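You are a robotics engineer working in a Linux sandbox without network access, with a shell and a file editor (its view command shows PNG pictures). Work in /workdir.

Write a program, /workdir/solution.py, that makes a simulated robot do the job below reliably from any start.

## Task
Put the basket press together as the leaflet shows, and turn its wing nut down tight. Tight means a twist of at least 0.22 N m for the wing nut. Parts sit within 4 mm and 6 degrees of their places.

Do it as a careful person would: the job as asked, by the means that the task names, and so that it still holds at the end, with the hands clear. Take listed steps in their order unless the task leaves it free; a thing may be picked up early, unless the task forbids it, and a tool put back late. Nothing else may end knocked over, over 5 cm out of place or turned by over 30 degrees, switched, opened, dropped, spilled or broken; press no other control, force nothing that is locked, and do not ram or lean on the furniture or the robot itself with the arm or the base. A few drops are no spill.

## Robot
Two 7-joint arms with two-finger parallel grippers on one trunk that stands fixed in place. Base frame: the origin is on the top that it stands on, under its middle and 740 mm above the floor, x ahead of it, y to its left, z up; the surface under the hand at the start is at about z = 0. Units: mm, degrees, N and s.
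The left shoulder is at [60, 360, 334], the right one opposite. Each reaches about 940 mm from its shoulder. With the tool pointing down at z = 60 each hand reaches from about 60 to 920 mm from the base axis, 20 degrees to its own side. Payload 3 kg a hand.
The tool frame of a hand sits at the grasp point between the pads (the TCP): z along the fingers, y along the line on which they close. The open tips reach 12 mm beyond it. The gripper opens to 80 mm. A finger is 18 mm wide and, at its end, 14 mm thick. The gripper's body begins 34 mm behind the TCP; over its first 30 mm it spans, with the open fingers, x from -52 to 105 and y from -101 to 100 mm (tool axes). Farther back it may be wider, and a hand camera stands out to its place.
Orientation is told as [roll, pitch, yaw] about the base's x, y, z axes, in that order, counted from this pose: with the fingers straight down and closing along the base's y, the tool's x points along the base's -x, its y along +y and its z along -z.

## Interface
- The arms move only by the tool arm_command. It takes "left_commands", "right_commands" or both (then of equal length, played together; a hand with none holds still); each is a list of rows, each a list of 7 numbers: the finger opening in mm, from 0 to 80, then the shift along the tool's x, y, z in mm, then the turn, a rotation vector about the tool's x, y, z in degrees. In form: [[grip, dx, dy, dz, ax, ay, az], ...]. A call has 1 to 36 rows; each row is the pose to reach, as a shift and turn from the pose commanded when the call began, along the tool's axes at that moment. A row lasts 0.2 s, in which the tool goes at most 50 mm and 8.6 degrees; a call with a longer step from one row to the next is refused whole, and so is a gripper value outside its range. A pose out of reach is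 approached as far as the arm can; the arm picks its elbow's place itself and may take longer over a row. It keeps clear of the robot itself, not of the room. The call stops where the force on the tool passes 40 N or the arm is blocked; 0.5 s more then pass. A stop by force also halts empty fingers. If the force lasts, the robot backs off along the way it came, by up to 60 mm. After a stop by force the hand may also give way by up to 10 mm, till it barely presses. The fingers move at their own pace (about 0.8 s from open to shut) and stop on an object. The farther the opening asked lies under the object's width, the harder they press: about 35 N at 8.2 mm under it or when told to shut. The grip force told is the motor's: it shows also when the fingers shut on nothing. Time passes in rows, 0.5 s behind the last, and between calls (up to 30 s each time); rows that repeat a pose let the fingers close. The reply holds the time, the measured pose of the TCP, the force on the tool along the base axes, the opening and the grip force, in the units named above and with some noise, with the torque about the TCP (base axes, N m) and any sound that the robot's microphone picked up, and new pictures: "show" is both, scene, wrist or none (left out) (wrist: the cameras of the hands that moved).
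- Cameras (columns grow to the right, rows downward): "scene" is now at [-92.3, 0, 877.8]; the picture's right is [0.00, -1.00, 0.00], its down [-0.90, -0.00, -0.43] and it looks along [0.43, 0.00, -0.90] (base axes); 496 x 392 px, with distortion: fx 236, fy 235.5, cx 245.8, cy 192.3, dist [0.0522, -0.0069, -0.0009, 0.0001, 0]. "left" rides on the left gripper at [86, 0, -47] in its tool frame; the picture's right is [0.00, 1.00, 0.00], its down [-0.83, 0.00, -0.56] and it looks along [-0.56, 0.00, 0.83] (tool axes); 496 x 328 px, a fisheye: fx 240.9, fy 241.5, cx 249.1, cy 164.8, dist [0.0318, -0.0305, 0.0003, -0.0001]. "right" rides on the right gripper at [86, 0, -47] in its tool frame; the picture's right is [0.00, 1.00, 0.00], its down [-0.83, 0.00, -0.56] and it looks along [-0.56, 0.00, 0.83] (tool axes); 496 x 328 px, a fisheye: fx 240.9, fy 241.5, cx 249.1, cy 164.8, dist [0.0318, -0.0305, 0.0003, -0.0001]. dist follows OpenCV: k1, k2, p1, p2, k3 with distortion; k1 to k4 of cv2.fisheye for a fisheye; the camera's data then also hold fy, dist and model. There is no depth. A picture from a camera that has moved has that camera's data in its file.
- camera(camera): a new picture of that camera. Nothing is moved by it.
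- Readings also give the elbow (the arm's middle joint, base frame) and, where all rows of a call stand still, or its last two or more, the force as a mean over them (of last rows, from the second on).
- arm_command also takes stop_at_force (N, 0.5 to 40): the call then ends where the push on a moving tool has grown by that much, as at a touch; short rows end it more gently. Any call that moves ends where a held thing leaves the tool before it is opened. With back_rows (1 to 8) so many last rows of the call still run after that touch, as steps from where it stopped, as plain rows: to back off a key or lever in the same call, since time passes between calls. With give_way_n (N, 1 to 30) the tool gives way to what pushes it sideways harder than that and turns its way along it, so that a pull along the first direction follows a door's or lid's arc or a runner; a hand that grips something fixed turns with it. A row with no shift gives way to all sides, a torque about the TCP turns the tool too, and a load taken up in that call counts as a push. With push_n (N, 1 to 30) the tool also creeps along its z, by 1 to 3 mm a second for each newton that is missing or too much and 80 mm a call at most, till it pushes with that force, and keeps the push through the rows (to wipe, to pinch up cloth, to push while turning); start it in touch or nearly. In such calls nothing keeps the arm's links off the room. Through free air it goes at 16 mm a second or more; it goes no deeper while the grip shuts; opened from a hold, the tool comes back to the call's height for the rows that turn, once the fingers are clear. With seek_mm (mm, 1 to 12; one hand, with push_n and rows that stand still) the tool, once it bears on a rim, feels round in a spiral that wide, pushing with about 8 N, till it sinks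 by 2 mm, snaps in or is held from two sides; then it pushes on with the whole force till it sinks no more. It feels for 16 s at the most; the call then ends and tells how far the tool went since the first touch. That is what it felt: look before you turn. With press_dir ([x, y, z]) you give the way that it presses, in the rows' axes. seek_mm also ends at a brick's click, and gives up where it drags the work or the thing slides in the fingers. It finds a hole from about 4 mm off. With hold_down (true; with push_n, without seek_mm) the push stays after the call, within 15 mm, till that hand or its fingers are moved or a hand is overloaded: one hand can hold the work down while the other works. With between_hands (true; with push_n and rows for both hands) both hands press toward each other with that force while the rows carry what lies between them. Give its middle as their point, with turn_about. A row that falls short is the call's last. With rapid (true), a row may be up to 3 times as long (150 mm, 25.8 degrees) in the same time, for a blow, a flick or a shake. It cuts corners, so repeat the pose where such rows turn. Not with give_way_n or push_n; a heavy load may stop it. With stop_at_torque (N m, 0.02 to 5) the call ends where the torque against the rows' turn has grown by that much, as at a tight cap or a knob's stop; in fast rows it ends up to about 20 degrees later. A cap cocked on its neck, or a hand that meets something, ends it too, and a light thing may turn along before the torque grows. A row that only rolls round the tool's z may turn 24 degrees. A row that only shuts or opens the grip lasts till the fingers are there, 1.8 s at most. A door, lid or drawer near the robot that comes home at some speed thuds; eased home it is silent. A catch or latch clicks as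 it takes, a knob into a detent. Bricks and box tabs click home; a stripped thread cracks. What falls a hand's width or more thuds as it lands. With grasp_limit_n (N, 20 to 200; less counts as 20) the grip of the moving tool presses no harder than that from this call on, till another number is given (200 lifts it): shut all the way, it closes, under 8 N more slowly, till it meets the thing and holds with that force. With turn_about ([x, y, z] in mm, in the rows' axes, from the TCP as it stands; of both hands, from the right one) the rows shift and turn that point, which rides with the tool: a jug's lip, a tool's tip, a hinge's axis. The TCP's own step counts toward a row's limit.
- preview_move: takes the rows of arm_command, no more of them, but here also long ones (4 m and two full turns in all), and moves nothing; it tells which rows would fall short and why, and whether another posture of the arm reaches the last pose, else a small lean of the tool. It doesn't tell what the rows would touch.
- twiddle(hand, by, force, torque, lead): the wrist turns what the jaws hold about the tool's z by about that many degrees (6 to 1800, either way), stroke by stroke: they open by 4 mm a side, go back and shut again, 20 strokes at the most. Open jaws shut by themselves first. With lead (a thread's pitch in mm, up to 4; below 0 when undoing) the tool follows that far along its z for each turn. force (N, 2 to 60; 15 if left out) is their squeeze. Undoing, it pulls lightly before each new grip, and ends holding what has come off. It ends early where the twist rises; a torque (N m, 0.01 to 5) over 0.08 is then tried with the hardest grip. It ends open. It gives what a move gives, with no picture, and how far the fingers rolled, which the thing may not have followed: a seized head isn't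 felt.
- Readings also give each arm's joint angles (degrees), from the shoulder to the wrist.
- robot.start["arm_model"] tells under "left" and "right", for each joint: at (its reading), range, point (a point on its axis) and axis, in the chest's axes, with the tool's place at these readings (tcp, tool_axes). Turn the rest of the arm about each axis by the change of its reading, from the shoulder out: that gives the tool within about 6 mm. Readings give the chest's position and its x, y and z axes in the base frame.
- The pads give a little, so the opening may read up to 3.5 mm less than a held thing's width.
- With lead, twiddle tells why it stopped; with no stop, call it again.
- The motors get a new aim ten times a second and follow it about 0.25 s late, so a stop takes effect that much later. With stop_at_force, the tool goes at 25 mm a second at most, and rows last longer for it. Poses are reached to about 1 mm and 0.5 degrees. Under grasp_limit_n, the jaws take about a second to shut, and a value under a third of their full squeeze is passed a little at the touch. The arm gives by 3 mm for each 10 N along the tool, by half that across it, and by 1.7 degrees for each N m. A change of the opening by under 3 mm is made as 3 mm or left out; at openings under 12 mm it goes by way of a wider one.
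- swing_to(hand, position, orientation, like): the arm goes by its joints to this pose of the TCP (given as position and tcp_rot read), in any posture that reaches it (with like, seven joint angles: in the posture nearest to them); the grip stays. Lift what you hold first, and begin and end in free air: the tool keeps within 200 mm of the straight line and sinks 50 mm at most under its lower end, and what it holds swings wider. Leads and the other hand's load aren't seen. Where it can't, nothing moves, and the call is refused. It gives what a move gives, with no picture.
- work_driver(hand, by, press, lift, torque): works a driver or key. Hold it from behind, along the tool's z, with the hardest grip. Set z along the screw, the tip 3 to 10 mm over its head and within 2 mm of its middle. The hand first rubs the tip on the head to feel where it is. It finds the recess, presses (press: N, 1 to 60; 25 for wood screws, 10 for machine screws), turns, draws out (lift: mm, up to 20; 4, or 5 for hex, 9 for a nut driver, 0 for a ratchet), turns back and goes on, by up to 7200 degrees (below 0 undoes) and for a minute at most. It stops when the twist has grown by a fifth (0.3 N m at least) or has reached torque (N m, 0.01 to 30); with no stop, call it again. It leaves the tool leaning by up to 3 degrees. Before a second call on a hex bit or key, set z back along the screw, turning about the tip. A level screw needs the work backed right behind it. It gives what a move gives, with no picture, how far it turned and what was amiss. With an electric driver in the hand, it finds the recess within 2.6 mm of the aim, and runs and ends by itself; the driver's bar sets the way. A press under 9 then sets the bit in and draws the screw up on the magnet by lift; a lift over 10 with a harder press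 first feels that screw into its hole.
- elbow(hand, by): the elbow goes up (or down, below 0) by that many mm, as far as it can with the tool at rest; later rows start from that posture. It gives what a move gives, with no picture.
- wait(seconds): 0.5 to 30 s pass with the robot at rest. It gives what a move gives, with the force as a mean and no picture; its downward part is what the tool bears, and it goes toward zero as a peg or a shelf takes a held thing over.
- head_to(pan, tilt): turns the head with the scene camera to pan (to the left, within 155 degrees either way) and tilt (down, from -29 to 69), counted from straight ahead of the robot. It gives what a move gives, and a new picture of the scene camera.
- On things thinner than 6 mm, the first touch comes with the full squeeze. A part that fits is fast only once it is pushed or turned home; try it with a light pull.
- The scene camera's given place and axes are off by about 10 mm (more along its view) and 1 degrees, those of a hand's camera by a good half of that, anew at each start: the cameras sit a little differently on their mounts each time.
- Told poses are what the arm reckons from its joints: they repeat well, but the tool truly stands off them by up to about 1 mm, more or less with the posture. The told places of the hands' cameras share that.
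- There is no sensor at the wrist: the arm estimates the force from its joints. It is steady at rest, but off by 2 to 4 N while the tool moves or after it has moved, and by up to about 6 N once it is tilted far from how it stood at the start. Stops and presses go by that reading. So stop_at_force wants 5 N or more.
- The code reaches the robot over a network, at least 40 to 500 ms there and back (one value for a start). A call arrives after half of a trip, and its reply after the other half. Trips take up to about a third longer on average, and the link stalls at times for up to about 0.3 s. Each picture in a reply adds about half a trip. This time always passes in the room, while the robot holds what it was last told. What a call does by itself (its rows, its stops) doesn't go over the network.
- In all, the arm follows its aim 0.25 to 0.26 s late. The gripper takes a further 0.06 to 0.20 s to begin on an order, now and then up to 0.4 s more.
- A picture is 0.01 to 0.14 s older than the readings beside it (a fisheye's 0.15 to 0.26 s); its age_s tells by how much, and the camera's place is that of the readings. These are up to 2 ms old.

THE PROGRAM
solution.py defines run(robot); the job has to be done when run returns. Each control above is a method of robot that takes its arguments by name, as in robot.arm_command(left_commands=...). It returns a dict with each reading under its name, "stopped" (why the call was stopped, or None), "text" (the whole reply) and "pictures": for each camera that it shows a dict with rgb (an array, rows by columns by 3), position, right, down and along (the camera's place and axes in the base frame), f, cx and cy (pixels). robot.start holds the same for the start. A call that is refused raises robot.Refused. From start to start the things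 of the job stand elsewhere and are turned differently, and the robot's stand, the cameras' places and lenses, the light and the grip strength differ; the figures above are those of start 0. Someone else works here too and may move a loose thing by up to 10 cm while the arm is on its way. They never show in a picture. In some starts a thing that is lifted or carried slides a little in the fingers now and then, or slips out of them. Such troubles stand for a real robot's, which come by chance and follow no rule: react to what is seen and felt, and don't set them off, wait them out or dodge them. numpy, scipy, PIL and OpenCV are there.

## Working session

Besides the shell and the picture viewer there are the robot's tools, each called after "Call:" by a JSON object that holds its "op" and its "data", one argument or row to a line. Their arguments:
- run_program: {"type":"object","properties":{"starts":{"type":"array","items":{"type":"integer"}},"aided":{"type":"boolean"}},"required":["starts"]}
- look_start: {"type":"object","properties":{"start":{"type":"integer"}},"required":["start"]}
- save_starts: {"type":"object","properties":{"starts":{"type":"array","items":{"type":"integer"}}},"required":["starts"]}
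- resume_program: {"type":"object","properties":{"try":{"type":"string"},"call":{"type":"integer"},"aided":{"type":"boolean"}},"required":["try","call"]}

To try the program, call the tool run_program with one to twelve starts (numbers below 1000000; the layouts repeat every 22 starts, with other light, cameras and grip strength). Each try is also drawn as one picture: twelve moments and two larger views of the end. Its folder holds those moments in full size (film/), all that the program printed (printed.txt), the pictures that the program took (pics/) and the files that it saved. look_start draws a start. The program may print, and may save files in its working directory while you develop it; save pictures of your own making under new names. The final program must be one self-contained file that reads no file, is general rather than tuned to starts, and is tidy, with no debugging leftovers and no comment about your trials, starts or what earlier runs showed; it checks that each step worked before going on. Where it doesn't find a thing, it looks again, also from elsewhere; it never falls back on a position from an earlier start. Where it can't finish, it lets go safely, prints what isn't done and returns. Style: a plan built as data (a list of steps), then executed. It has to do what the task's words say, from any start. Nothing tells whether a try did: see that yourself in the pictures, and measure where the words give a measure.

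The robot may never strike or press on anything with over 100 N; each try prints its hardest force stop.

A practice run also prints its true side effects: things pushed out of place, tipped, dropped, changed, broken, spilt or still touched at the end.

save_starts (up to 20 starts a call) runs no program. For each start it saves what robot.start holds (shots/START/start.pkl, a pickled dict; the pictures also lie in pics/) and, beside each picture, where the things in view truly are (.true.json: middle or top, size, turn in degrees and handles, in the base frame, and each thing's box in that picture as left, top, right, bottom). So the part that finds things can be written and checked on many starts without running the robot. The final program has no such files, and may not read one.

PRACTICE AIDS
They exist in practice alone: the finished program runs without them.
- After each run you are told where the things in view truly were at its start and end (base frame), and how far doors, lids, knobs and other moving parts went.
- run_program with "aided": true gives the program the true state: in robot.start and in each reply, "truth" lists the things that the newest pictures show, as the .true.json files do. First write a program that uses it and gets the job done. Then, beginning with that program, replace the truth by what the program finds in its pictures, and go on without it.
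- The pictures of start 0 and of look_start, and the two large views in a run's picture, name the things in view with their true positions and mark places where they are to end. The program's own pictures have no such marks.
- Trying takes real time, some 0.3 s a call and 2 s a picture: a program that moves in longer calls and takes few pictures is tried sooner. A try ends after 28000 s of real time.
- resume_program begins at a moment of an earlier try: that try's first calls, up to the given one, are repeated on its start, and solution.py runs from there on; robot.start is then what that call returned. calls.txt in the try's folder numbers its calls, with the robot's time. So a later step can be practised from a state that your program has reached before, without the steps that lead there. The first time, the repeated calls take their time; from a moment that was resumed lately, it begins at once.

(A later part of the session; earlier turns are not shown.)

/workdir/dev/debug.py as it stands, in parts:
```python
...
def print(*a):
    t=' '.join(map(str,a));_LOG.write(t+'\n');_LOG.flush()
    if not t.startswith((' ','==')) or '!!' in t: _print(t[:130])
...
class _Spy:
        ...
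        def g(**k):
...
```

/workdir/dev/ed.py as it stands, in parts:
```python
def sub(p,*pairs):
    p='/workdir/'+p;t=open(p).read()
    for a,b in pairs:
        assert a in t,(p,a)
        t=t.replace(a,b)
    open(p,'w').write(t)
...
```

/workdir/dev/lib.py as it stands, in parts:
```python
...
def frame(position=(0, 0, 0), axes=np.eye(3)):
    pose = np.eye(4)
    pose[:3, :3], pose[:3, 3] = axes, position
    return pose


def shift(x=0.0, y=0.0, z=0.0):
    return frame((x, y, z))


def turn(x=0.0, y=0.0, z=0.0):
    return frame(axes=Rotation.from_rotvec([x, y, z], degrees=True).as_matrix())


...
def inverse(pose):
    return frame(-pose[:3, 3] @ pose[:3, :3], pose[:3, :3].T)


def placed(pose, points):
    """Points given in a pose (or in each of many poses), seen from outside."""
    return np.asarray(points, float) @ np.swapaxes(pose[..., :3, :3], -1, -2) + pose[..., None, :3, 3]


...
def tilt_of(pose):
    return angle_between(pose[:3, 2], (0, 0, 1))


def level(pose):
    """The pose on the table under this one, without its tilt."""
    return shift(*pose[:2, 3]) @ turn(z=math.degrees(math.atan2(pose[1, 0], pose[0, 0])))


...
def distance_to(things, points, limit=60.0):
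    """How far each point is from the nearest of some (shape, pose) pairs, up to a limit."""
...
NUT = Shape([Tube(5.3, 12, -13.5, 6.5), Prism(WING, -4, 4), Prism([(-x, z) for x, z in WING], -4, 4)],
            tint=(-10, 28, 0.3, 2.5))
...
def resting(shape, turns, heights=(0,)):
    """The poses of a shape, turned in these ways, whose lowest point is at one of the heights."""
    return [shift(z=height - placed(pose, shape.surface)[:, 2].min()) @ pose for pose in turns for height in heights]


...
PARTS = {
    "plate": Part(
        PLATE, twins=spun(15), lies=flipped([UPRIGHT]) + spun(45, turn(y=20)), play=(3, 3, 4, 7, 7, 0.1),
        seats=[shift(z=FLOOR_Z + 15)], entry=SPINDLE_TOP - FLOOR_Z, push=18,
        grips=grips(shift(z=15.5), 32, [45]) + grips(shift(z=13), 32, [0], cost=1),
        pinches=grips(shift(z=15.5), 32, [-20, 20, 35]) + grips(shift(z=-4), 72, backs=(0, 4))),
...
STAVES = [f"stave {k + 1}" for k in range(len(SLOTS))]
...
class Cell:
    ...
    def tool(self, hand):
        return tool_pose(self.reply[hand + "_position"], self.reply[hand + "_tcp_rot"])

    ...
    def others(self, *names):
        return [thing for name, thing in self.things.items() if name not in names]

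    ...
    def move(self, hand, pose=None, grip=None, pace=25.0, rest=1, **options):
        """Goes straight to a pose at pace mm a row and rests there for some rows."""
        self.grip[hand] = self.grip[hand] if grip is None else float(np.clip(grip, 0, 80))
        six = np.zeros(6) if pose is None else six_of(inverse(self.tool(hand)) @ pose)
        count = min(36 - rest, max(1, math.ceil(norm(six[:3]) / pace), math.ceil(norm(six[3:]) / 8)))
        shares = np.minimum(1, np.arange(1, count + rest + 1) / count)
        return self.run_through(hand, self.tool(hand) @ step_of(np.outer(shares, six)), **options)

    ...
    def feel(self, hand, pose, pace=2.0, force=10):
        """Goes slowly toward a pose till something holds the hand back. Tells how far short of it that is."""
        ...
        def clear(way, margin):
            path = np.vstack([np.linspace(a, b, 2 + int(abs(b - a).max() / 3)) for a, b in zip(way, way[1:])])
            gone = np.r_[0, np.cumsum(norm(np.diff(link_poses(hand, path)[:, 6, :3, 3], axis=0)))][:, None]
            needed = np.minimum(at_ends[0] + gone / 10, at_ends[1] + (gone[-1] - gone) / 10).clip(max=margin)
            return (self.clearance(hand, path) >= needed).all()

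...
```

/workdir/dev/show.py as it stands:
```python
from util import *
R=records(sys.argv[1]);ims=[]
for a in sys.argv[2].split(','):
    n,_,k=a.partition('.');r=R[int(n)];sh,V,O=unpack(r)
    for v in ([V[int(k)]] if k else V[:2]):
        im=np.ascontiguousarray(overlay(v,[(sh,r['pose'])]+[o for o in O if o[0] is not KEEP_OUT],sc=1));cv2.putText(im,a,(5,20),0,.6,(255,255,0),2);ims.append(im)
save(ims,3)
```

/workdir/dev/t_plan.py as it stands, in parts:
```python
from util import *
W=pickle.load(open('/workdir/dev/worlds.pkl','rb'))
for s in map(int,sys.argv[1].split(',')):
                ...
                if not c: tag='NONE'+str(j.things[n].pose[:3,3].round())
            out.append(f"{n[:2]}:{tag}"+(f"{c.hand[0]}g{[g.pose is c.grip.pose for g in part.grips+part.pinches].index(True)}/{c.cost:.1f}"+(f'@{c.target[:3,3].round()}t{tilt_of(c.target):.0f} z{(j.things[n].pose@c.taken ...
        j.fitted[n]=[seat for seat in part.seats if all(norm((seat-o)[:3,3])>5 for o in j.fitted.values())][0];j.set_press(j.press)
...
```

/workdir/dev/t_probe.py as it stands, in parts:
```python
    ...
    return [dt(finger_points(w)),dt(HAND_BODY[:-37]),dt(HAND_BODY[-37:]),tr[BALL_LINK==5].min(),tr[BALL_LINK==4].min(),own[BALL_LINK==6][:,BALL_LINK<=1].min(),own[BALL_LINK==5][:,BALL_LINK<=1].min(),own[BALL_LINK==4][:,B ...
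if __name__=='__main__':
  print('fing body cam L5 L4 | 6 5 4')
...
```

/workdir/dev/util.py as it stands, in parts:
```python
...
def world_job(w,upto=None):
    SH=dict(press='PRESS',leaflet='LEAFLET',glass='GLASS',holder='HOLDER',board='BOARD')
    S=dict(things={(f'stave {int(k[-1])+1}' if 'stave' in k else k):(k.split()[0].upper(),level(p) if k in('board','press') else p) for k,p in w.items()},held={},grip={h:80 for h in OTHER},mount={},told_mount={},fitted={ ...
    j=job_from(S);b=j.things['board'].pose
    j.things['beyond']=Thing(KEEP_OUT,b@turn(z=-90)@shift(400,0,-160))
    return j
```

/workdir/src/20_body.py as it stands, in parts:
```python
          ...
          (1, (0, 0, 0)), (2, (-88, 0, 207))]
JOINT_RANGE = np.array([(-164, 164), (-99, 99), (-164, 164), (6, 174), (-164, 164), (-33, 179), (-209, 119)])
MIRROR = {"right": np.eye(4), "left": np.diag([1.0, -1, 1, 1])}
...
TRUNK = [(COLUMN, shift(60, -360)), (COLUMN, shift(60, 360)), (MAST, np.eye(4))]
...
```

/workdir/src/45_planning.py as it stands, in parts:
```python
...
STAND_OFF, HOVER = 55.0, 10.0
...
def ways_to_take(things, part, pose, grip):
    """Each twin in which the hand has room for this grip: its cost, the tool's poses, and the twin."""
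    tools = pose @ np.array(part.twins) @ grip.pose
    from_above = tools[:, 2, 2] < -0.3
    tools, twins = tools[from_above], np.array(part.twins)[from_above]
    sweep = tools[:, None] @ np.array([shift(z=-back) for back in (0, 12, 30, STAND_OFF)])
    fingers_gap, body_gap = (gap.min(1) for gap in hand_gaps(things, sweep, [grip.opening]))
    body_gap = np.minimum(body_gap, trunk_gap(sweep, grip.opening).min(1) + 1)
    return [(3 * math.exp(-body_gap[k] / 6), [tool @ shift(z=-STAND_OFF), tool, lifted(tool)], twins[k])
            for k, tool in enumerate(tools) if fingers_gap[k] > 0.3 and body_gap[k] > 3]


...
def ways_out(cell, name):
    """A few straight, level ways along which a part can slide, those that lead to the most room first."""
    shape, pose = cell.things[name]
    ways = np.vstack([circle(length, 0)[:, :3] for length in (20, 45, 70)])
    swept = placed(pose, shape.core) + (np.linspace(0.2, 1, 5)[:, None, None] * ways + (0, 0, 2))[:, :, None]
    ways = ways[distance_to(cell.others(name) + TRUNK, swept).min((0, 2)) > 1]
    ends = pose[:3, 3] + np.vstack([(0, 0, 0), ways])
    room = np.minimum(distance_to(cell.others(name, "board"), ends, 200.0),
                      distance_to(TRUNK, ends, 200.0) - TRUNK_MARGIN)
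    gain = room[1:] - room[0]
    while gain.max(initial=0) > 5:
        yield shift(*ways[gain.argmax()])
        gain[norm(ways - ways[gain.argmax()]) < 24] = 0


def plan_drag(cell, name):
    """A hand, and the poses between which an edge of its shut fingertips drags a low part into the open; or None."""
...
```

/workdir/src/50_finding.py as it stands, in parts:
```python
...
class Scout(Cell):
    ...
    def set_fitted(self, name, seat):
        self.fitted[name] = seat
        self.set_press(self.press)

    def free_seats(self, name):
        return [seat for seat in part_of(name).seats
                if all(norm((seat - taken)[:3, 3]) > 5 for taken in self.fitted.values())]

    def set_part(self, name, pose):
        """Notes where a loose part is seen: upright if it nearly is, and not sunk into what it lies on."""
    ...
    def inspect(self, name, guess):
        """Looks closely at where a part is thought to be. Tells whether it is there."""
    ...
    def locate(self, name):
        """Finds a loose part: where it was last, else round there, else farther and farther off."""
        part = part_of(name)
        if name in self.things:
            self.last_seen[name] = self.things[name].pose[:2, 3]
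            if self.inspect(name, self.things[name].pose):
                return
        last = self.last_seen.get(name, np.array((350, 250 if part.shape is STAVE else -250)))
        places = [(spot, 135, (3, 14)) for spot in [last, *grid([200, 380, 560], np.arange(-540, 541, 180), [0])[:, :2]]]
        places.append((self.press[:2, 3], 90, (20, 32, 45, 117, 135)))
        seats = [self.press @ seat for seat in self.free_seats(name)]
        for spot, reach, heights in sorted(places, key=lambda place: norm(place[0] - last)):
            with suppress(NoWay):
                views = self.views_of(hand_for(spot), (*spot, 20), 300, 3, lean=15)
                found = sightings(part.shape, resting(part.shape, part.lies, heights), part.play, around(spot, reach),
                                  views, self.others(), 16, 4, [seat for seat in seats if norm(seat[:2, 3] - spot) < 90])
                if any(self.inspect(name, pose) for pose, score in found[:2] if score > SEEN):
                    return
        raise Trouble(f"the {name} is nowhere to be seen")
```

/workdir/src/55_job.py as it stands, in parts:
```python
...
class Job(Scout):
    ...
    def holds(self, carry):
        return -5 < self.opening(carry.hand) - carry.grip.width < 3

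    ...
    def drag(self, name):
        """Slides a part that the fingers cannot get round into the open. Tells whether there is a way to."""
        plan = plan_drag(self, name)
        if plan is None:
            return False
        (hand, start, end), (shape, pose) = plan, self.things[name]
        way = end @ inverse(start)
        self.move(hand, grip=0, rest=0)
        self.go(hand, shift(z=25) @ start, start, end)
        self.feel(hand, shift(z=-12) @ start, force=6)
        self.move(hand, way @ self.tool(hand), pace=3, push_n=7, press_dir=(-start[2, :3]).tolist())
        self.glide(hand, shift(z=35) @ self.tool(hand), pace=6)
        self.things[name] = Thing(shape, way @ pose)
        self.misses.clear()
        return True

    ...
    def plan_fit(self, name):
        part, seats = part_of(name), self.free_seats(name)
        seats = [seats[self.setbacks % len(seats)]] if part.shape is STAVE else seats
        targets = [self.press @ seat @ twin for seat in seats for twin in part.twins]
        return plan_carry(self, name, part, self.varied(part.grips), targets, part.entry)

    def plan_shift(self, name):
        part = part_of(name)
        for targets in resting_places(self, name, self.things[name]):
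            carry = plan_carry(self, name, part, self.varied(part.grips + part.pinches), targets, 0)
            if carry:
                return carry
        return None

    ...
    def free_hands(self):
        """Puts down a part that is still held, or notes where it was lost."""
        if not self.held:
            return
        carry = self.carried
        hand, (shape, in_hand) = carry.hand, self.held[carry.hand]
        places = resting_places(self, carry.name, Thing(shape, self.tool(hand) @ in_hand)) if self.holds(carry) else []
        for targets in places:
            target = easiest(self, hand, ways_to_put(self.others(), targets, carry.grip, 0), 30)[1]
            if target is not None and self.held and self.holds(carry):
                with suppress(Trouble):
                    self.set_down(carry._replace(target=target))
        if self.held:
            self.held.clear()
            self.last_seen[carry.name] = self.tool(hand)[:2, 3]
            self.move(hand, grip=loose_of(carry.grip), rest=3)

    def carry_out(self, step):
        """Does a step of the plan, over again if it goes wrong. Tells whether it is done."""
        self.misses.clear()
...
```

View /tmp/m1.png

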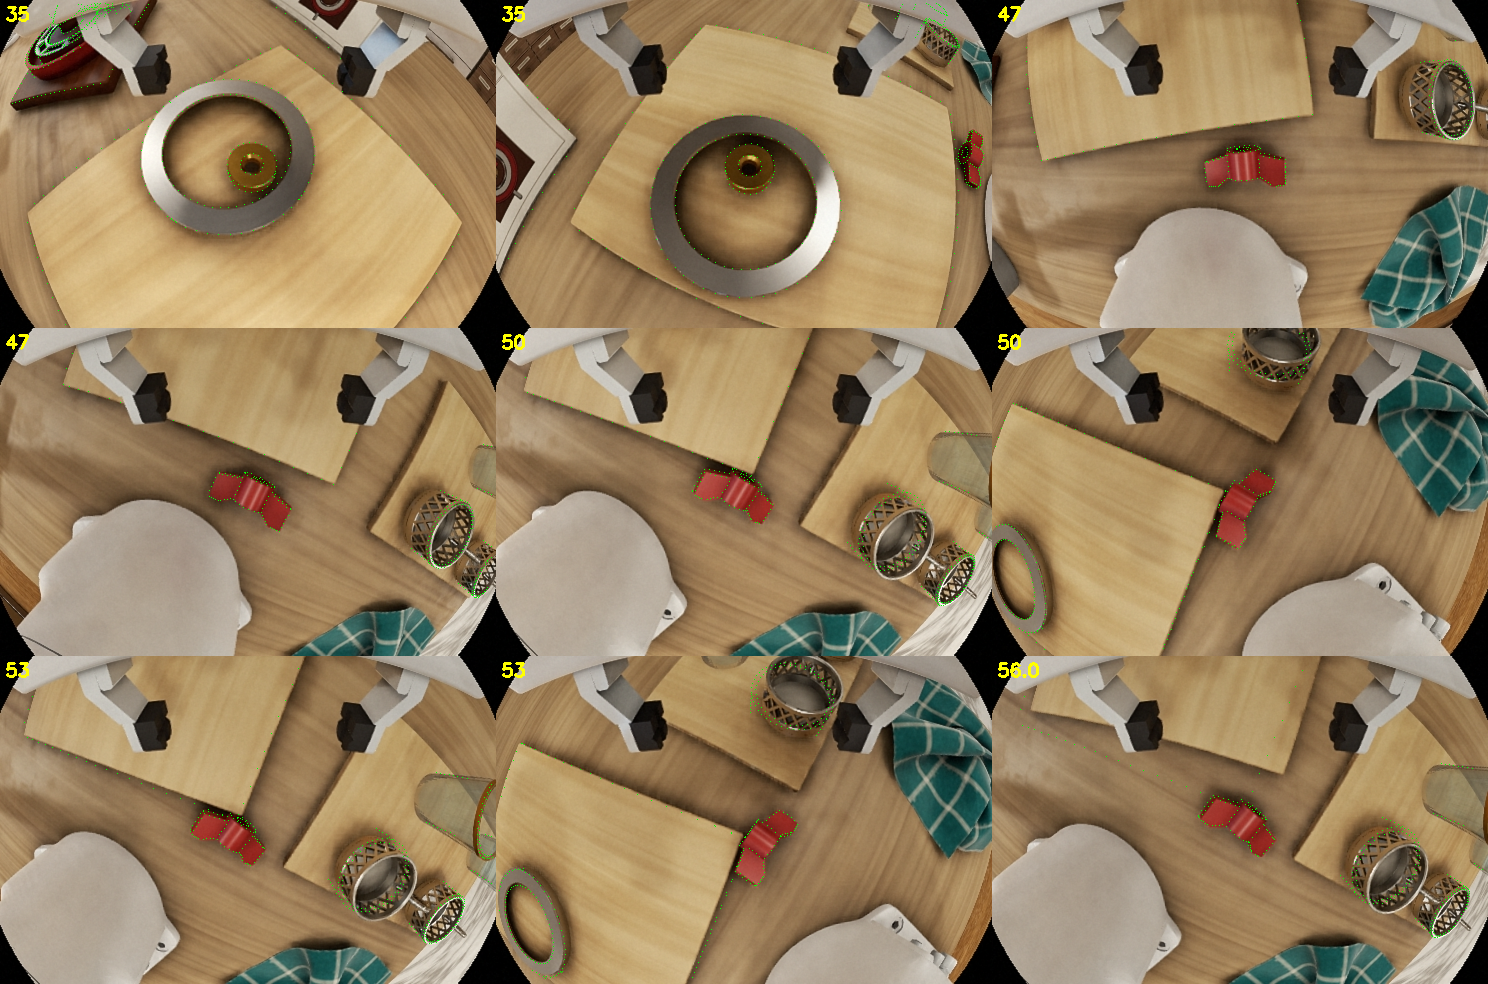

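```bash
cd /workdir; for s in 14 17 3; do echo "--- $s"; grep -v "sight_nut\|others \[\|plan nut None\|sees_press" runs/026_start$s/log.txt | sed -n '/put the wing nut on/,/turn the wing/p' | sed 's/stopped in row \([0-9]*\).*/STOP\1/; s/ t\[[^]]*\]//; s/, .press_dir.*}/}/' | cut -c1-170; done; grep -B8 MOVED runs/026_start17/log.txt | cut -c1-190;  grep "REFUSED" runs/026_start7/log.txt | cut -c1-220
```

```text
--- 14
== put the wing nut on the spindle after call 179 clock 409.0
  #45 inspect NUT 0.68 at [ 171.9 -363.4   11.1] tilt 89.8  err [-0.1 -0.4 -0.9] true tilt 90
  drag nut ('right', [184.0, -365.0, 38.0], [-0.8, -0.21, -0.56], [23.0, -66.0, 0.0]) 5.8s
    c185 r {} p[204.0, -307.6, 77.5] f[0.0, -0.8, -0.1] w0.0  
    c188 r {'stop_at_force': 6} p[183.9, -364.6, 37.4] f[1.2, 0.1, 0.9] w0.0 STOP15
    c189 r {'stop_at_force': 6} p[183.8, -364.6, 37.4] f[1.1, -0.4, -0.2] w0.0 STOP2
    c190 r {'push_n': 7} p[206.5, -429.7, 37.2] f[-1.6, 4.1, 8.6] w0.0  
  #46 inspect NUT 0.68 at [ 192.2 -421.4   11.5] tilt 90.4  err [ 0.2 -0.4 -0.5] true tilt 90
  plan nut (8.2, 'right', 'grip', 521, 'to', [420.0, -360.0, 22.0]) 2.8s
  #47 take NUT 0.59 at [ 192.2 -421.2   12. ] tilt 90.5 d [-0.2 -0.1 -0.   0.1  0.1 -0. ] err [ 0.2 -0.2 -0. ] true tilt 90
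    c203 r {'stop_at_force': 8} p[192.1, -421.6, 16.9] f[1.4, 0.6, 0.4] w68.0  
    c204 r {} p[192.2, -421.5, 16.8] f[0.4, 0.8, 1.8] w57.4  
    c205 r {'stop_at_force': 14} p[202.7, -418.0, 52.5] f[0.0, 0.0, -2.9] w57.4  
  #48 check_hold NUT 0.66 at [ 202.3 -418.    47.2] tilt 90.5 d [ 0.3 -0.5  0.4  0.  -0.2 -0.1] err [-0.7 -1.   0.2] true tilt 90
  #49 check_hold NUT 0.71 at [ 419.9 -360.3   62.1] tilt 90.2 d [ 0.1 -0.4 -0.1  0.   0.  -0.1] err [-1.1 -0.3 -0.9] true tilt 90
    c211 r {'stop_at_force': 6} p[420.6, -359.9, 26.9] f[-1.4, 1.1, 3.7] w57.4  
  #50 inspect NUT 0.65 at [ 420.9 -359.9   20.9] tilt 91.0  err [-0.1  0.1 -1.1] true tilt 90
  plan nut (13.6, 'right', 'grip', 540, 'to', [280.0, -360.0, 24.0]) 31.1s
  #51 take NUT 0.65 at [ 421.5 -359.6   22. ] tilt 91.1 d [-0.1 -0.2 -0.7  0.1 -0.  -0.2] err [ 0.5  0.4 -0. ] true tilt 90
    c228 r {'stop_at_force': 8} p[409.6, -364.6, 28.3] f[-3.5, 1.8, 0.5] w67.5  
    c229 r {} p[409.6, -364.6, 28.3] f[-3.6, 1.6, 0.4] w57.6  
    c230 r {'stop_at_force': 14} p[396.7, -370.8, 60.9] f[-2.1, 2.3, -2.8] w57.6  
  #52 check_hold NUT 0.54 at [ 409.1 -365.5   54.4] tilt 91.1 d [ 0.   0.4 -0.6  0.  -0.2 -0. ] err [ 1.1  0.5 -0.6] true tilt 90
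  #53 check_hold NUT 0.50 at [ 279.6 -359.3   62.9] tilt 0.6 d [-0.1  0.2  0.2  0.1 -0.6 -0.1] err [ 0.6 -0.3 -1.1] true tilt 1
    c236 r {'stop_at_force': 6} p[285.1, -365.0, 36.0] f[0.8, 0.8, -0.3] w57.6 STOP13
  #54 inspect NUT 0.61 at [ 279.7 -359.7   23.8] tilt 1.8  err [-0.3  0.3 -0.2] true tilt 0
  plan nut (3.7, 'right', 'grip', 5, 'to', [264.0, 9.0, 161.0]) 1.8s
  #55 take NUT 0.74 at [ 279.9 -359.8   23.5] tilt 0.1 d [ 0.1 -0.3 -0.3 -0.1 -0.1  0.4] err [-0.1  0.2 -0.5] true tilt 0
    c252 r {'stop_at_force': 8} p[282.2, -359.1, 26.3] f[-0.9, -0.2, 0.9] w39.6  
    c253 r {} p[282.2, -359.2, 26.4] f[-0.7, -0.5, 0.8] w23.6  
    c254 r {'stop_at_force': 14} p[288.6, -355.9, 64.1] f[-0.3, 1.1, -3.2] w23.6  
  #56 check_hold NUT 0.70 at [ 286.2 -357.3   60.6] tilt 0.1 d [-0.4 -0.6 -0.6 -0.1  0.1  0.1] err [-0.8 -0.3 -0.4] true tilt 0
  #57 check_hold NUT 0.57 at [262.8   8.  205.8] tilt 0.1 d [ 0.1 -0.1 -0.2 -0.2  0.1 -0. ] err [-0.2 -0.  -1.2] true tilt 0
  #59 check_hold NUT 0.61 at [263.9   8.4 177. ] tilt 0.4 d [-0.   0.  -0.1  0.   0.2  0. ] err [-0.1 -0.6 -1. ] true tilt 0
    c261 r {'stop_at_force': 10} p[264.4, 10.5, 164.7] f[-0.9, 1.5, 0.9] w23.6 STOP12
    c262 r {'stop_at_force': 10} p[264.4, 10.5, 164.7] f[-0.6, 1.3, 0.7] w23.6  
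== turn the wing nut down tight after call 265 clock 615.3
--- 17
== put the wing nut on the spindle after call 142 clock 304.4
  #38 inspect NUT 0.72 at [ 170.  -397.4   11.9] tilt 0.7  err [-2.  -0.4 -2.1] true tilt 0
  drag nut ('right', [176.0, -397.0, 41.0], [-0.88, 0.0, -0.47], [18.0, -8.0, 0.0]) 1.6s
    c148 r {} p[227.0, -364.1, 80.4] f[-0.1, 0.1, -2.1] w0.0  
    c151 r {'stop_at_force': 6} p[177.4, -397.6, 36.5] f[-0.3, 1.0, 0.5] w0.0 STOP17
    c152 r {'stop_at_force': 6} p[177.2, -397.6, 36.5] f[0.4, 1.3, -0.5] w0.0 STOP2
    c153 r {'push_n': 7} p[193.4, -404.6, 36.4] f[-3.7, 1.6, 7.1] w0.0  
  #39 inspect NUT 0.68 at [ 184.7 -403.6   12.8] tilt 0.6  err [-2.3  0.4 -1.2] true tilt 0
  drag nut ('right', [189.0, -402.0, 41.0], [-0.8, -0.21, -0.56], [24.0, -38.0, 0.0]) 0.2s
    c161 r {} p[244.3, -372.5, 80.2] f[0.6, -0.7, -3.7] w0.0  
    c164 r {'stop_at_force': 6} p[189.6, -402.7, 36.5] f[1.2, -0.1, -1.5] w0.0 STOP18
    c165 r {'stop_at_force': 6} p[189.9, -402.7, 36.6] f[-1.0, 0.0, -3.2] w0.0 STOP2
    c166 r {'push_n': 7} p[212.4, -440.1, 36.4] f[-0.6, 5.3, 5.9] w0.0  
  !!MOVED fittings board [347.0, -296.0, 5.0] -87.0 -> [351.0, -299.0, 5.0] -85.0 by call 170
  #40 inspect NUT 0.61 at [ 208.3 -440.4   14.7] tilt 0.6  err [-0.7  0.6  0.7] true tilt 0
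  plan nut (7.6, 'right', 'grip', 549, 'to', [300.0, -380.0, 24.0]) 4.8s
  #41 take NUT 0.56 at [ 208.2 -440.7   16.3] tilt 0.2 d [-0.3  0.2 -0.3  0.2 -0.  -0.2] err [-0.8  0.3  2.3] true tilt 0
    c179 r {'stop_at_force': 8} p[215.2, -439.5, 29.2] f[0.6, 1.4, -1.8] w67.7  
    c180 r {} p[215.3, -439.6, 29.2] f[0.0, 0.6, -1.8] w57.3  
    c181 r {'stop_at_force': 14} p[228.5, -436.7, 62.9] f[-0.2, 0.5, -4.1] w57.3  
  #42 check_hold NUT 0.71 at [ 220.7 -437.9   46.7] tilt 0.1 d [ 0.2 -0.7 -4.5 -0.1 -0.  -0. ] err [-1.3  0.1 -0.3] true tilt 1
  moved fittings board [351.0, -299.0, 5.0] -85.0 -> [353.0, -297.0, 5.0] -85.0 by call 184
  #43 check_hold NUT 0.69 at [ 299.3 -380.    58.8] tilt 0.1 d [ 0.   0.1 -0.2  0.1 -0.1 -0.2] err [-1.7 -0.  -1.2] true tilt 1
    c187 r {'stop_at_force': 6} p[307.7, -378.6, 39.1] f[0.1, 0.9, -2.5] w57.3 STOP15
  #44 inspect NUT 0.67 at [ 300.2 -380.5   23.9] tilt 0.6  err [-1.8 -0.5 -0.1] true tilt 0
  plan nut (4.5, 'right', 'grip', 16, 'to', [295.0, -22.0, 161.0]) 2.8s
  #45 take NUT 0.72 at [ 300.1 -380.1   23.7] tilt 0.3 d [ 0.4  0.1 -0.2  0.3 -0.   0.1] err [-1.9 -0.1 -0.3] true tilt 0
    c204 r {'stop_at_force': 8} p[303.3, -379.8, 31.9] f[0.4, 0.3, -2.1] w74.0  
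    c205 r {} p[303.4, -379.7, 31.9] f[0.4, 0.3, -2.0] w57.5  
    c206 r {'stop_at_force': 14} p[316.2, -380.2, 65.6] f[-0.2, 1.0, -4.8] w57.5  
  #46 check_hold NUT 0.65 at [ 312.8 -380.3   57.1] tilt 0.1 d [-0.3 -0.  -0.4  0.1 -0.  -0. ] err [-2.2 -0.3  0.1] true tilt 0
  #47 check_hold NUT 0.56 at [293.5 -22.4 205.5] tilt 0.1 d [ 0.1  0.  -0.2  0.   0.1  0.1] err [-0.5 -0.4 -0.5] true tilt 0
  #49 check_hold NUT 0.60 at [294.4 -21.6 176.5] tilt 0.3 d [-0.1  0.  -0.2 -0.   0.1 -0. ] err [-1.6 -0.6 -1.5] true tilt 0
    c213 r {'stop_at_force': 10} p[296.7, -19.9, 171.0] f[-0.4, -0.7, -2.4] w57.5  
== turn the wing nut down tight after call 216 clock 437.5
--- 3
== put the wing nut on the spindle after call 167 clock 351.3
  #44 inspect NUT 0.71 at [ 166.7 -496.1   12.6] tilt 3.4  err [-0.3 -0.1 -1.4] true tilt 0
  plan nut (3.4, 'right', 'grip', 80, 'to', [300.0, -440.0, 24.0]) 1.1s
  #45 take NUT 0.77 at [ 167.  -495.6   13.8] tilt 3.4 d [ 0.3 -0.5 -0.4  0.1  0.   0. ] err [-0.   0.4 -0.2] true tilt 0
    c178 r {'stop_at_force': 8} p[173.1, -501.8, 25.3] f[3.4, -3.4, 0.3] w33.8 STOP12
    c179 r {'stop_at_force': 8} p[173.2, -501.7, 25.2] f[0.6, -1.2, 1.5] w33.8 STOP2
Trouble when trying to put the wing nut on the spindle: the fingers do not get hold of the nut
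  #46 inspect NUT 0.62 at [ 167.1 -495.9   15.3] tilt 2.8  err [0.1 0.1 1.3] true tilt 0
  plan nut (4.5, 'right', 'grip', 11, 'to', [272.0, -131.0, 161.0]) 1.0s
  #47 take NUT 0.65 at [ 167.1 -495.7   15. ] tilt 0.1 d [ 0.2 -0.1 -0.3  0.1 -0.  -0.2] err [0.1 0.3 1. ] true tilt 0
    c194 r {'stop_at_force': 8} p[174.2, -503.7, 24.7] f[1.5, -2.7, -0.5] w34.3 STOP12
    c195 r {'stop_at_force': 8} p[174.4, -503.8, 24.8] f[0.5, -2.9, -0.8] w34.3 STOP2
Trouble when trying to put the wing nut on the spindle: the fingers do not get hold of the nut
  #48 inspect NUT 0.64 at [ 167.1 -496.    15.4] tilt 2.2  err [0.1 0.  1.4] true tilt 0
  drag nut ('right', [170.0, -497.0, 44.0], [-0.64, 0.37, -0.67], [-15.0, -42.0, 0.0]) 0.5s
    c206 r {} p[223.2, -463.9, 81.7] f[1.5, -1.0, -2.4] w0.0  
    c209 r {'stop_at_force': 6} p[170.2, -498.5, 34.7] f[2.1, -3.9, -1.7] w0.0 STOP20
    c210 r {'stop_at_force': 6} p[170.3, -498.4, 34.8] f[2.3, -3.8, -2.5] w0.0 STOP2
    c211 r {'push_n': 7} p[155.6, -540.2, 34.5] f[3.1, 0.1, 6.1] w0.0  
  #49 inspect NUT 0.66 at [ 152.6 -537.8   15.7] tilt 0.9  err [-0.4  0.2  1.7] true tilt 0
  plan nut (4.6, 'right', 'grip', 5, 'to', [272.0, -131.0, 161.0]) 1.3s
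  #50 take NUT 0.73 at [ 152.4 -537.6   11.9] tilt 0.0 d [ 0.3  0.  -3.8 -0.  -0.   0. ] err [-0.6  0.4 -2.1] true tilt 0
    c227 r {'stop_at_force': 8} p[153.1, -538.9, 15.4] f[2.9, -1.3, 1.7] w39.8  
    c228 r {} p[153.2, -539.0, 15.6] f[3.4, -0.6, 3.1] w23.8  
    c229 r {'stop_at_force': 14} p[157.9, -544.8, 54.0] f[1.3, 0.2, -3.1] w23.8  
  #51 check_hold NUT 0.61 at [ 156.7 -543.2   51.6] tilt 0.2 d [-0.4 -0.3 -0.3  0.1 -0.1  0.1] err [-0.3  0.8 -0.4] true tilt 1
  #52 check_hold NUT 0.53 at [ 271.3 -132.   206.6] tilt 0.2 d [-0.1 -0.  -0.4  0.   0.  -0. ] err [-0.7 -1.  -0.4] true tilt 1
  #54 check_hold NUT 0.45 at [ 271.8 -132.   177.4] tilt 0.3 d [ 0.1  0.  -0.1  0.1  0.1  0. ] err [-0.2 -1.  -0.6] true tilt 0
    c237 r {'stop_at_force': 10} p[272.9, -130.5, 164.2] f[0.5, -3.1, 2.0] w23.8  
== turn the wing nut down tight after call 240 clock 480.5
  plan nut None 1.3s
  plan nut None 1.5s
  plan nut None 1.3s
  drag nut ('right', [189.0, -402.0, 41.0], [-0.8, -0.21, -0.56], [24.0, -38.0, 0.0]) 0.2s
    c161 r {} p[244.3, -372.5, 80.2] f[0.6, -0.7, -3.7] t[-0.07, 0.1, 0.03] w0.0  
    c164 r {'stop_at_force': 6} p[189.6, -402.7, 36.5] f[1.2, -0.1, -1.5] t[-0.07, 0.12, 0.03] w0.0 stopped in row 18 (right hand): the force on the tool changed by as mu 
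    c165 r {'stop_at_force': 6} p[189.9, -402.7, 36.6] f[-1.0, 0.0, -3.2] t[-0.1, 0.03, 0.15] w0.0 stopped in row 2 (right hand): the force on the tool changed by as muc 
    c166 r {'push_n': 7, 'press_dir': [-0.8290375725550416, -0.0, 0.559192903470747]} p[212.4, -440.1, 36.4] f[-0.6, 5.3, 5.9] t[-0.29, 0.31, 0.14] w0.0  
  !!MOVED fittings board [347.0, -296.0, 5.0] -87.0 -> [351.0, -299.0, 5.0] -85.0 by call 170
  REFUSED swing_to it found no way there; nothing moved from [-16.4, 18.8, 15.5, 159.9, 148.3, -26.7, 21.7] to [-33.0, -7.0, 26.0, 166.0, 101.0, 7.0, -11.0] [366.0, -469.0, 119.0]
  REFUSED swing_to it found no way there; nothing moved from [-16.4, 18.8, 15.5, 159.9, 148.3, -26.7, 21.7] to [-30.0, -7.0, 16.0, 159.0, 101.0, -3.0, -24.0] [396.0, -550.0, 171.0]
  REFUSED swing_to it found no way there; nothing moved from [-16.4, 18.8, 15.5, 159.9, 148.3, -26.7, 21.7] to [-15.0, -13.0, 32.0, 161.0, 130.0, 9.0, -17.0] [425.0, -319.0, 167.0]
  REFUSED swing_to it found no way there; nothing moved from [-16.4, 18.8, 15.5, 159.9, 148.3, -26.7, 21.7] to [-31.0, -21.0, 15.0, 123.0, 77.0, 7.0, -90.0] [598.0, -558.0, 625.0]
  REFUSED swing_to it found no way there; nothing moved from [-16.4, 18.8, 15.5, 159.9, 148.3, -26.7, 21.7] to [2.0, -13.0, -12.0, 159.0, 64.0, 33.0, -73.0] [463.0, -389.0, 197.0]
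  REFUSED swing_to it found no way there; nothing moved from [-16.4, 18.8, 15.5, 159.9, 148.3, -26.7, 21.7] to [-0.0, 2.0, -8.0, 158.0, 96.0, 4.0, -19.0] [416.0, -489.0, 115.0]
  REFUSED swing_to it found no way there; nothing moved from [-16.4, 18.8, 15.5, 159.9, 148.3, -26.7, 21.7] to [16.0, -7.0, -5.0, 156.0, 88.0, 6.0, -22.0] [493.0, -339.0, 190.0]
  REFUSED swing_to it found no way there; nothing moved from [-16.4, 18.8, 15.5, 159.9, 148.3, -26.7, 21.7] to [-13.0, -11.0, -12.0, 147.0, 90.0, -4.0, -24.0] [458.0, -657.0, 292.0]
  REFUSED swing_to it found no way there; nothing moved from [-16.4, 18.8, 15.5, 159.9, 148.3, -26.7, 21.7] to [-35.0, -7.0, 26.0, 167.0, 96.0, 5.0, -8.0] [359.0, -493.0, 122.0]
  REFUSED swing_to it found no way there; nothing moved from [-16.4, 18.8, 15.5, 159.9, 148.3, -26.7, 21.7] to [-17.0, 0.0, -18.0, 132.0, 88.0, 6.0, -25.0] [503.0, -750.0, 313.0]
  REFUSED swing_to it found no way there; nothing moved from [-16.4, 18.8, 15.5, 159.9, 148.3, -26.7, 21.7] to [-4.0, 2.0, -8.0, 152.0, 92.0, -3.0, -18.0] [453.0, -538.0, 154.0]
  REFUSED swing_to it found no way there; nothing moved from [-16.4, 18.8, 15.5, 159.9, 148.3, -26.7, 21.7] to [-20.0, -7.0, 4.0, 155.0, 91.0, -1.0, -31.0] [444.0, -564.0, 202.0]
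```

```bash
cd /workdir; grep -v "sight_nut\|others \[\|plan nut None\|sees_press" runs/026_start7/log.txt | sed -n '/put the wing nut on/,/turn the wing/p' | sed 's/stopped in row \([0-9]*\).*/STOP\1/; s/ t\[[^]]*\]//; s/, .press_dir.*}/}/' | cut -c1-130 | uniq -w 60 | head -24; cd dev;  export PYTHONPATH=$PYTHONPATH:/workdir/dev OMP_NUM_THREADS=1; python3 show.py 026_start3 44,45,47,49
```

```text
== put the wing nut on the spindle after call 155 clock 368.3
  #41 inspect NUT 0.72 at [ 180.8 -434.9   18. ] tilt 28.4  err [-0.2  0.1 -0. ] true tilt 27
  plan nut (12.6, 'right', 'grip', 107, 'to', [280.0, -400.0, 27.0]) 6.3s
  #42 take NUT 0.64 at [ 180.7 -434.8   15.9] tilt 28.3 d [-1.   0.5 -1.8 -0.   0.1 -0. ] err [-0.3  0.2 -2.1] true tilt 27
    c169 r {'stop_at_force': 8} p[183.1, -434.6, 21.6] f[-0.2, 0.5, -1.4] w40.1  
    c170 r {} p[183.1, -434.6, 21.6] f[-0.2, 0.6, -1.4] w23.0  
    c171 r {'stop_at_force': 14} p[189.9, -431.5, 60.3] f[-0.6, 0.1, 0.0] w23.0  
  #43 check_hold NUT 0.63 at [ 188.1 -432.    55.8] tilt 24.4 d [-0.2  0.4 -0.7 -1.6 -3.5  0.2] err [ 0.1 -0.  -0.2] true tilt 27
  REFUSED swing_to it found no way there; nothing moved from [-16.4, 18.8, 15.5, 159.9, 148.3, -26.7, 21.7] to [-33.0, -7.0, 26.0,
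Trouble when trying to put the wing nut on the spindle: the robot refuses every way for the right arm
  REFUSED swing_to it found no way there; nothing moved from [-16.4, 18.8, 15.5, 159.9, 148.3, -26.7, 21.7] to [2.0, -13.0, -12.0,
  #44 locate NUT 0.60 at [ 179.9 -428.1   16.5] tilt 28.0  err [-0.1 -0.1 -0.5] true tilt 28
  #45 inspect NUT 0.70 at [ 179.6 -428.4   17.5] tilt 29.3  err [-0.4 -0.4  0.5] true tilt 28
  plan nut (7.0, 'right', 'grip', 660, 'to', [240.0, -320.0, 28.0]) 2.0s
  #46 take NUT 0.70 at [ 179.5 -428.1   17.4] tilt 29.3 d [ 0.1  0.4 -0.1  0.  -0.1  0.4] err [-0.5 -0.1  0.4] true tilt 28
    c197 r {'stop_at_force': 8} p[196.8, -412.5, 33.9] f[2.3, -0.4, 1.6] w24.0  
    c198 r {} p[196.9, -412.4, 33.9] f[2.6, 0.0, 1.2] w7.7  
    c199 r {'stop_at_force': 14} p[209.3, -405.7, 65.8] f[0.4, 1.3, -2.5] w7.7  
  #47 check_hold NUT 0.17 at [ 187.8 -424.4   44.8] tilt 35.3 d [-6.4  0.9 -2.3 -1.8 -6.2 -0.8] err [-1.2 -7.4 -4.2] true tilt 25
  #48 check_hold NUT 0.13 at [ 235.1 -320.8   62.9] tilt 34.9 d [-0.1  0.1  0.3 -0.   0.2 -0.2] err [-4.9 -5.8 -5.1] true tilt 24
    c205 r {'stop_at_force': 6} p[270.3, -315.6, 43.3] f[-0.5, 0.1, 0.5] w7.7  
  #49 inspect NUT 0.66 at [ 248.9 -318.5   24.1] tilt 0.8  err [-0.1  0.5  0.1] true tilt 0
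  plan nut (3.7, 'right', 'grip', 6, 'to', [321.0, -101.0, 161.0]) 3.0s
  #50 take NUT 0.65 at [ 248.6 -318.9   23.8] tilt 0.1 d [-0.3 -0.4 -0.3 -0.   0.1  0. ] err [-0.4  0.1 -0.2] true tilt 0
```

View /tmp/m1.png

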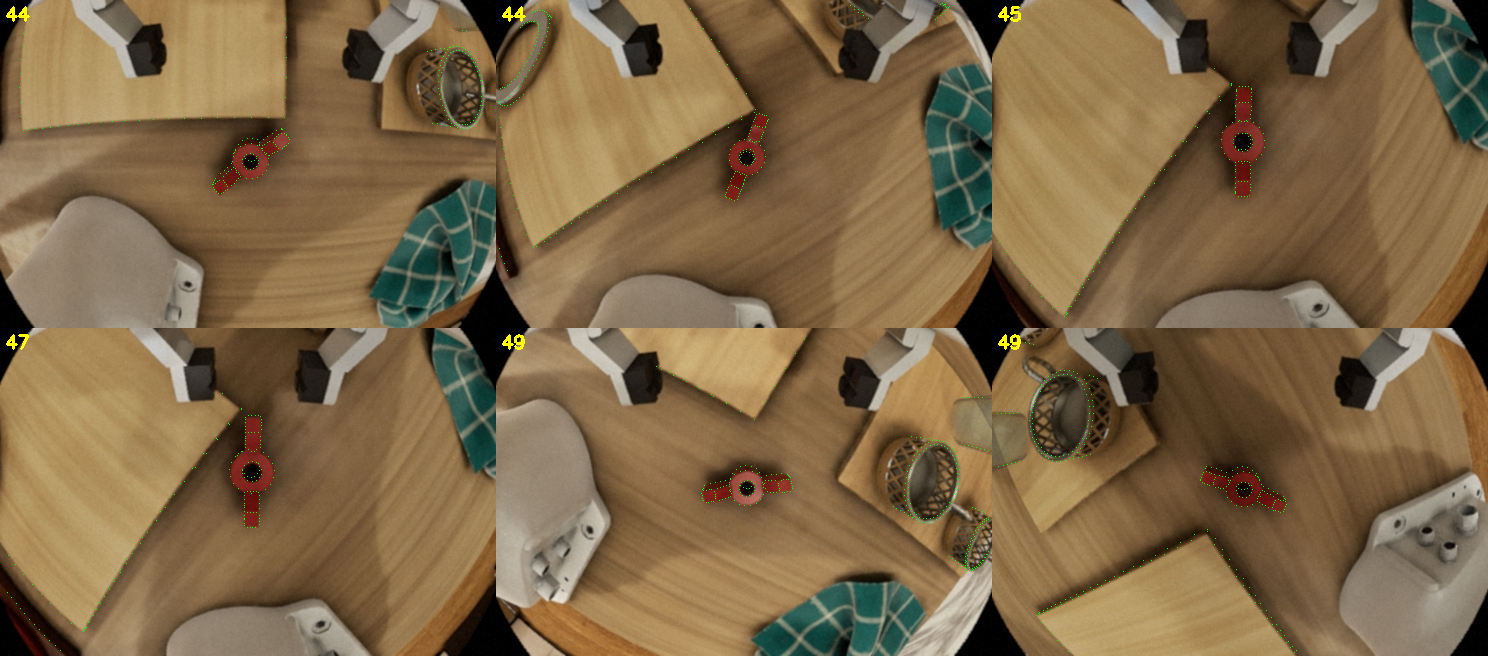

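```bash
cd /workdir; export PYTHONPATH=$PYTHONPATH:/workdir/dev OMP_NUM_THREADS=1
python3 - <<'P'
from ed import *
sub('src/45_planning.py',
("""    swept = placed(pose, shape.core) + (np.linspace(0.2, 1, 5)[:, None, None] * ways + (0, 0, 2))[:, :, None]
    ways = ways[distance_to(cell.others(name) + TRUNK, swept).min((0, 2)) > 1]
""","""    footprint = placed(pose, shape.surface[::2])
    footprint[:, 2] = footprint[:, 2].min() + 4
    swept = footprint + (np.linspace(0, 1, 11)[:, None, None] * ways)[:, :, None]
    gaps = distance_to(cell.others(name) + TRUNK, swept, 3.0).min(2)
    ways = ways[(gaps > gaps[0] - 0.1).all(0) & (gaps[-1] > 2)]
"""),
("for back in (0, 12, 30, STAND_OFF)])","for back in (0, 3, 6, 12, 30, STAND_OFF)])"))
sub('src/20_body.py',("(-33, 179)","(-15, 179)"))
sub('src/55_job.py',
("""        self.move(hand, way @ self.tool(hand), pace=3, push_n=7, press_dir=(-start[2, :3]).tolist())
""","""        self.move(hand, rest=8, push_n=7, press_dir=(-start[2, :3]).tolist())
        self.move(hand, way @ self.tool(hand), pace=3, stop_at_force=10)
"""),
("""        if self.held:
            self.held.clear()
            self.last_seen[carry.name] = self.tool(hand)[:2, 3]
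""","""        if self.held:
            if self.holds(carry):
                height = placed(self.tool(hand) @ in_hand, shape.surface)[:, 2].min()
                self.feel(hand, shift(z=-height) @ self.tool(hand), pace=5, force=6)
            self.held.clear()
            self.last_seen[carry.name] = self.tool(hand)[:2, 3]
"""))
sub('src/50_finding.py',
("""            if self.inspect(name, self.things[name].pose):
                return
""","""            with suppress(NoWay):
                if self.inspect(name, self.things[name].pose):
                    return
"""))
P
dev/build.sh dev/debug.py dev/x1.py; cd dev
cat > t_mc.py <<'P'
from util import *
W=pickle.load(open('/workdir/dev/worlds.pkl','rb'))
def case(seed):
    rng=np.random.default_rng(seed);s=int(rng.choice(list(W)));j=world_job(W[s]);j.things.pop('nut',0)
    for n in ['plate','block']+STAVES+['hoop','collar']: j.set_fitted(n,j.free_seats(n)[0])
    while True:
        r,az=rng.uniform(110,170),rng.uniform(-55,30);lying=rng.uniform()<.6
        R=turn(z=rng.uniform(0,360))@(turn(y=15.5*rng.choice([-1,1]))@turn(x=90) if lying else np.eye(4))
        P=shift(60+r*np.cos(np.radians(az)),-360+r*np.sin(np.radians(az)))@resting(NUT,[R])[0]
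        f=placed(P,NUT.surface);f[:,2]=5;d=distance_to([j.things['board']],f)
        if d.max()<0:P=shift(z=10)@P
        elif d.min()<2: continue
        if distance_to(j.others('board'),placed(P,NUT.surface)).min()>25: break
    j.set_part('nut',P);return j,f"{seed} w{s} r{r:.0f} az{az:.0f} {'lying' if lying else 'up'}"
if __name__=='__main__':
  for seed in eval(sys.argv[1]):
    j,tag=case(seed);out=[];t=time.time();G=PARTS['nut'].grips+PARTS['nut'].pinches
    for k in range(6):
        c=j.plan_fit('nut')
        if c: out.append(f"FIT{c.hand[0]}{[g.pose is c.grip.pose for g in G].index(True)}/{c.cost:.0f}");break
        c=j.plan_shift('nut')
        if c: out.append(f"sh{c.hand[0]}{tilt_of(c.target):.0f}/w{c.grip.width:.0f}/{c.cost:.0f}");j.set_part('nut',c.target if tilt_of(c.target)>25 else shift(*c.target[:2,3],23.7)@frame(axes=level(c.target)[:3,:3]));continue
        d=plan_drag(j,'nut')
        if not d: out.append('DEAD');break
        w=d[2]@inverse(d[1]);out.append(f"drag{w[:2,3].round().astype(int).tolist()}");j.set_part('nut',w@j.things['nut'].pose)
    else: out.append('LOOP')
    print(tag,*out,f'{time.time()-t:.0f}s',flush=True)
P
(timeout 560 python3 t_mc.py "range(0,60,2)" > /tmp/mc0.txt & timeout 560 python3 t_mc.py "range(1,60,2)" > /tmp/mc1.txt; wait); sort -n /tmp/mc0.txt /tmp/mc1.txt
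```

```text
0 w17 r126 az-52 lying drag[-44, -55] shr90/w21/15 shr0/w58/11 FITr6/4 37s
1 w9 r167 az-43 up FITr0/11 1s
2 w17 r154 az-39 lying drag[-44, -55] drag[-30, -63] shr90/w21/9 shr0/w58/9 FITr6/4 48s
3 w16 r128 az-55 up drag[-44, -55] shr0/w24/7 FITr0/3 9s
4 w15 r150 az-44 lying drag[66, 23] drag[70, 0] shl20/w58/9 FITl0/3 31s
5 w15 r149 az-35 lying drag[45, 5] drag[70, 0] shr0/w58/9 FITr0/3 18s
6 w7 r160 az12 lying shr0/w58/8 FITr0/2 4s
7 w18 r164 az11 lying shr0/w58/8 FITr0/2 5s
8 w15 r123 az-44 lying drag[70, 0] shr0/w58/12 FITr0/2 12s
9 w7 r122 az-50 lying drag[16, -68] shr20/w58/10 FITr0/2 21s
10 w16 r167 az15 lying drag[68, 16] shr0/w58/10 FITr0/2 42s
11 w1 r159 az-8 up FITr16/5 1s
12 w14 r167 az-39 lying shr90/w21/6 shr0/w58/9 FITr6/4 30s
13 w17 r140 az-34 up drag[45, 0] FITr2/13 6s
14 w1 r151 az30 up shr0/w8/6 FITr6/4 5s
15 w18 r159 az-26 lying shr90/w58/7 shr90/w58/6 shr0/w58/14 FITr6/4 48s
16 w9 r136 az-47 lying drag[-32, -32] drag[-30, -63] shr90/w58/9 shr0/w58/13 FITr6/4 45s
17 w16 r111 az-33 up drag[14, 14] drag[0, -20] shr0/w8/10 FITr0/3 15s
18 w17 r153 az-31 lying shr90/w21/27 shr0/w58/10 FITr6/4 26s
19 w14 r166 az-32 lying shr90/w21/8 shr0/w58/10 FITr6/4 32s
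20 w17 r138 az-45 lying drag[17, 11] drag[70, -8] shr90/w21/10 shr0/w58/11 FITr6/4 38s
21 w3 r161 az4 lying shr0/w58/8 FITr5/3 4s
22 w16 r122 az-47 up drag[-44, -55] FITr16/6 6s
23 w0 r148 az-44 lying drag[68, 16] drag[70, -8] shr20/w58/12 FITr5/3 37s
24 w7 r158 az-4 lying shr0/w58/8 FITr0/2 7s
25 w9 r110 az-37 lying drag[-8, -18] drag[-32, -32] drag[-44, -55] shr0/w58/13 FITr0/2 21s
26 w17 r124 az-49 up drag[-44, -55] shr0/w24/5 FITr0/2 7s
27 w0 r129 az-45 lying drag[17, 11] shr90/w21/17 shr0/w58/11 FITr0/3 37s
28 w15 r114 az27 lying drag[0, 70] drag[-16, 68] shl20/w58/7 FITl0/3 29s
29 w18 r140 az-11 lying shr0/w58/9 FITr0/2 3s
30 w1 r136 az-47 lying shr90/w21/11 shr0/w58/11 FITr5/3 26s
31 w14 r114 az2 lying drag[8, -70] drag[16, -68] shr90/w58/7 shr0/w58/14 FITr6/4 45s
32 w17 r112 az-35 up drag[24, 38] shr0/w8/7 FITr5/4 12s
33 w17 r125 az-51 lying drag[-44, -55] drag[-30, -63] shr90/w58/10 shl20/w58/10 FITr0/3 71s
34 w0 r162 az-34 up FITr1/13 1s
35 w1 r110 az-16 up drag[8, -70] shr0/w8/5 FITr6/4 11s
36 w7 r119 az-27 lying drag[0, -70] drag[5, -45] shr90/w21/16 shr0/w58/10 FITr0/3 34s
37 w1 r150 az-49 up shr0/w24/4 FITr0/3 4s
38 w2 r139 az-44 lying drag[-20, -41] drag[-11, -17] drag[-4, -20] shr90/w58/11 shr20/w58/10 FITl0/3 61s
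39 w18 r156 az1 lying shr0/w58/8 FITr0/2 4s
40 w14 r117 az-46 up drag[66, -23] FITr6/4 8s
41 w15 r156 az-44 up shr0/w8/7 FITr0/3 4s
42 w0 r136 az18 up FITr11/5 1s
43 w9 r113 az-53 up drag[-38, -24] drag[20, 0] shr0/w58/7 FITl0/3 19s
44 w15 r161 az-41 lying drag[17, 11] DEAD 9s
45 w18 r142 az10 up FITr6/4 1s
46 w9 r115 az-32 up drag[17, -11] shr0/w8/7 FITr0/2 9s
47 w1 r159 az-3 lying shr0/w58/8 FITr0/3 4s
49 w0 r117 az21 up shr0/w8/8 FITr5/3 3s
51 w7 r128 az-33 lying drag[0, -70] shr90/w58/8 shr0/w58/13 FITr5/3 33s
53 w16 r148 az-40 up drag[-37, -59] FITr0/11 6s
55 w18 r155 az5 up FITr6/4 1s
57 w0 r138 az17 lying shr0/w58/9 FITr0/3 6s
59 w16 r160 az-45 lying drag[-49, -49] drag[-23, -66] shr0/w58/10 FITr0/2 23s
```

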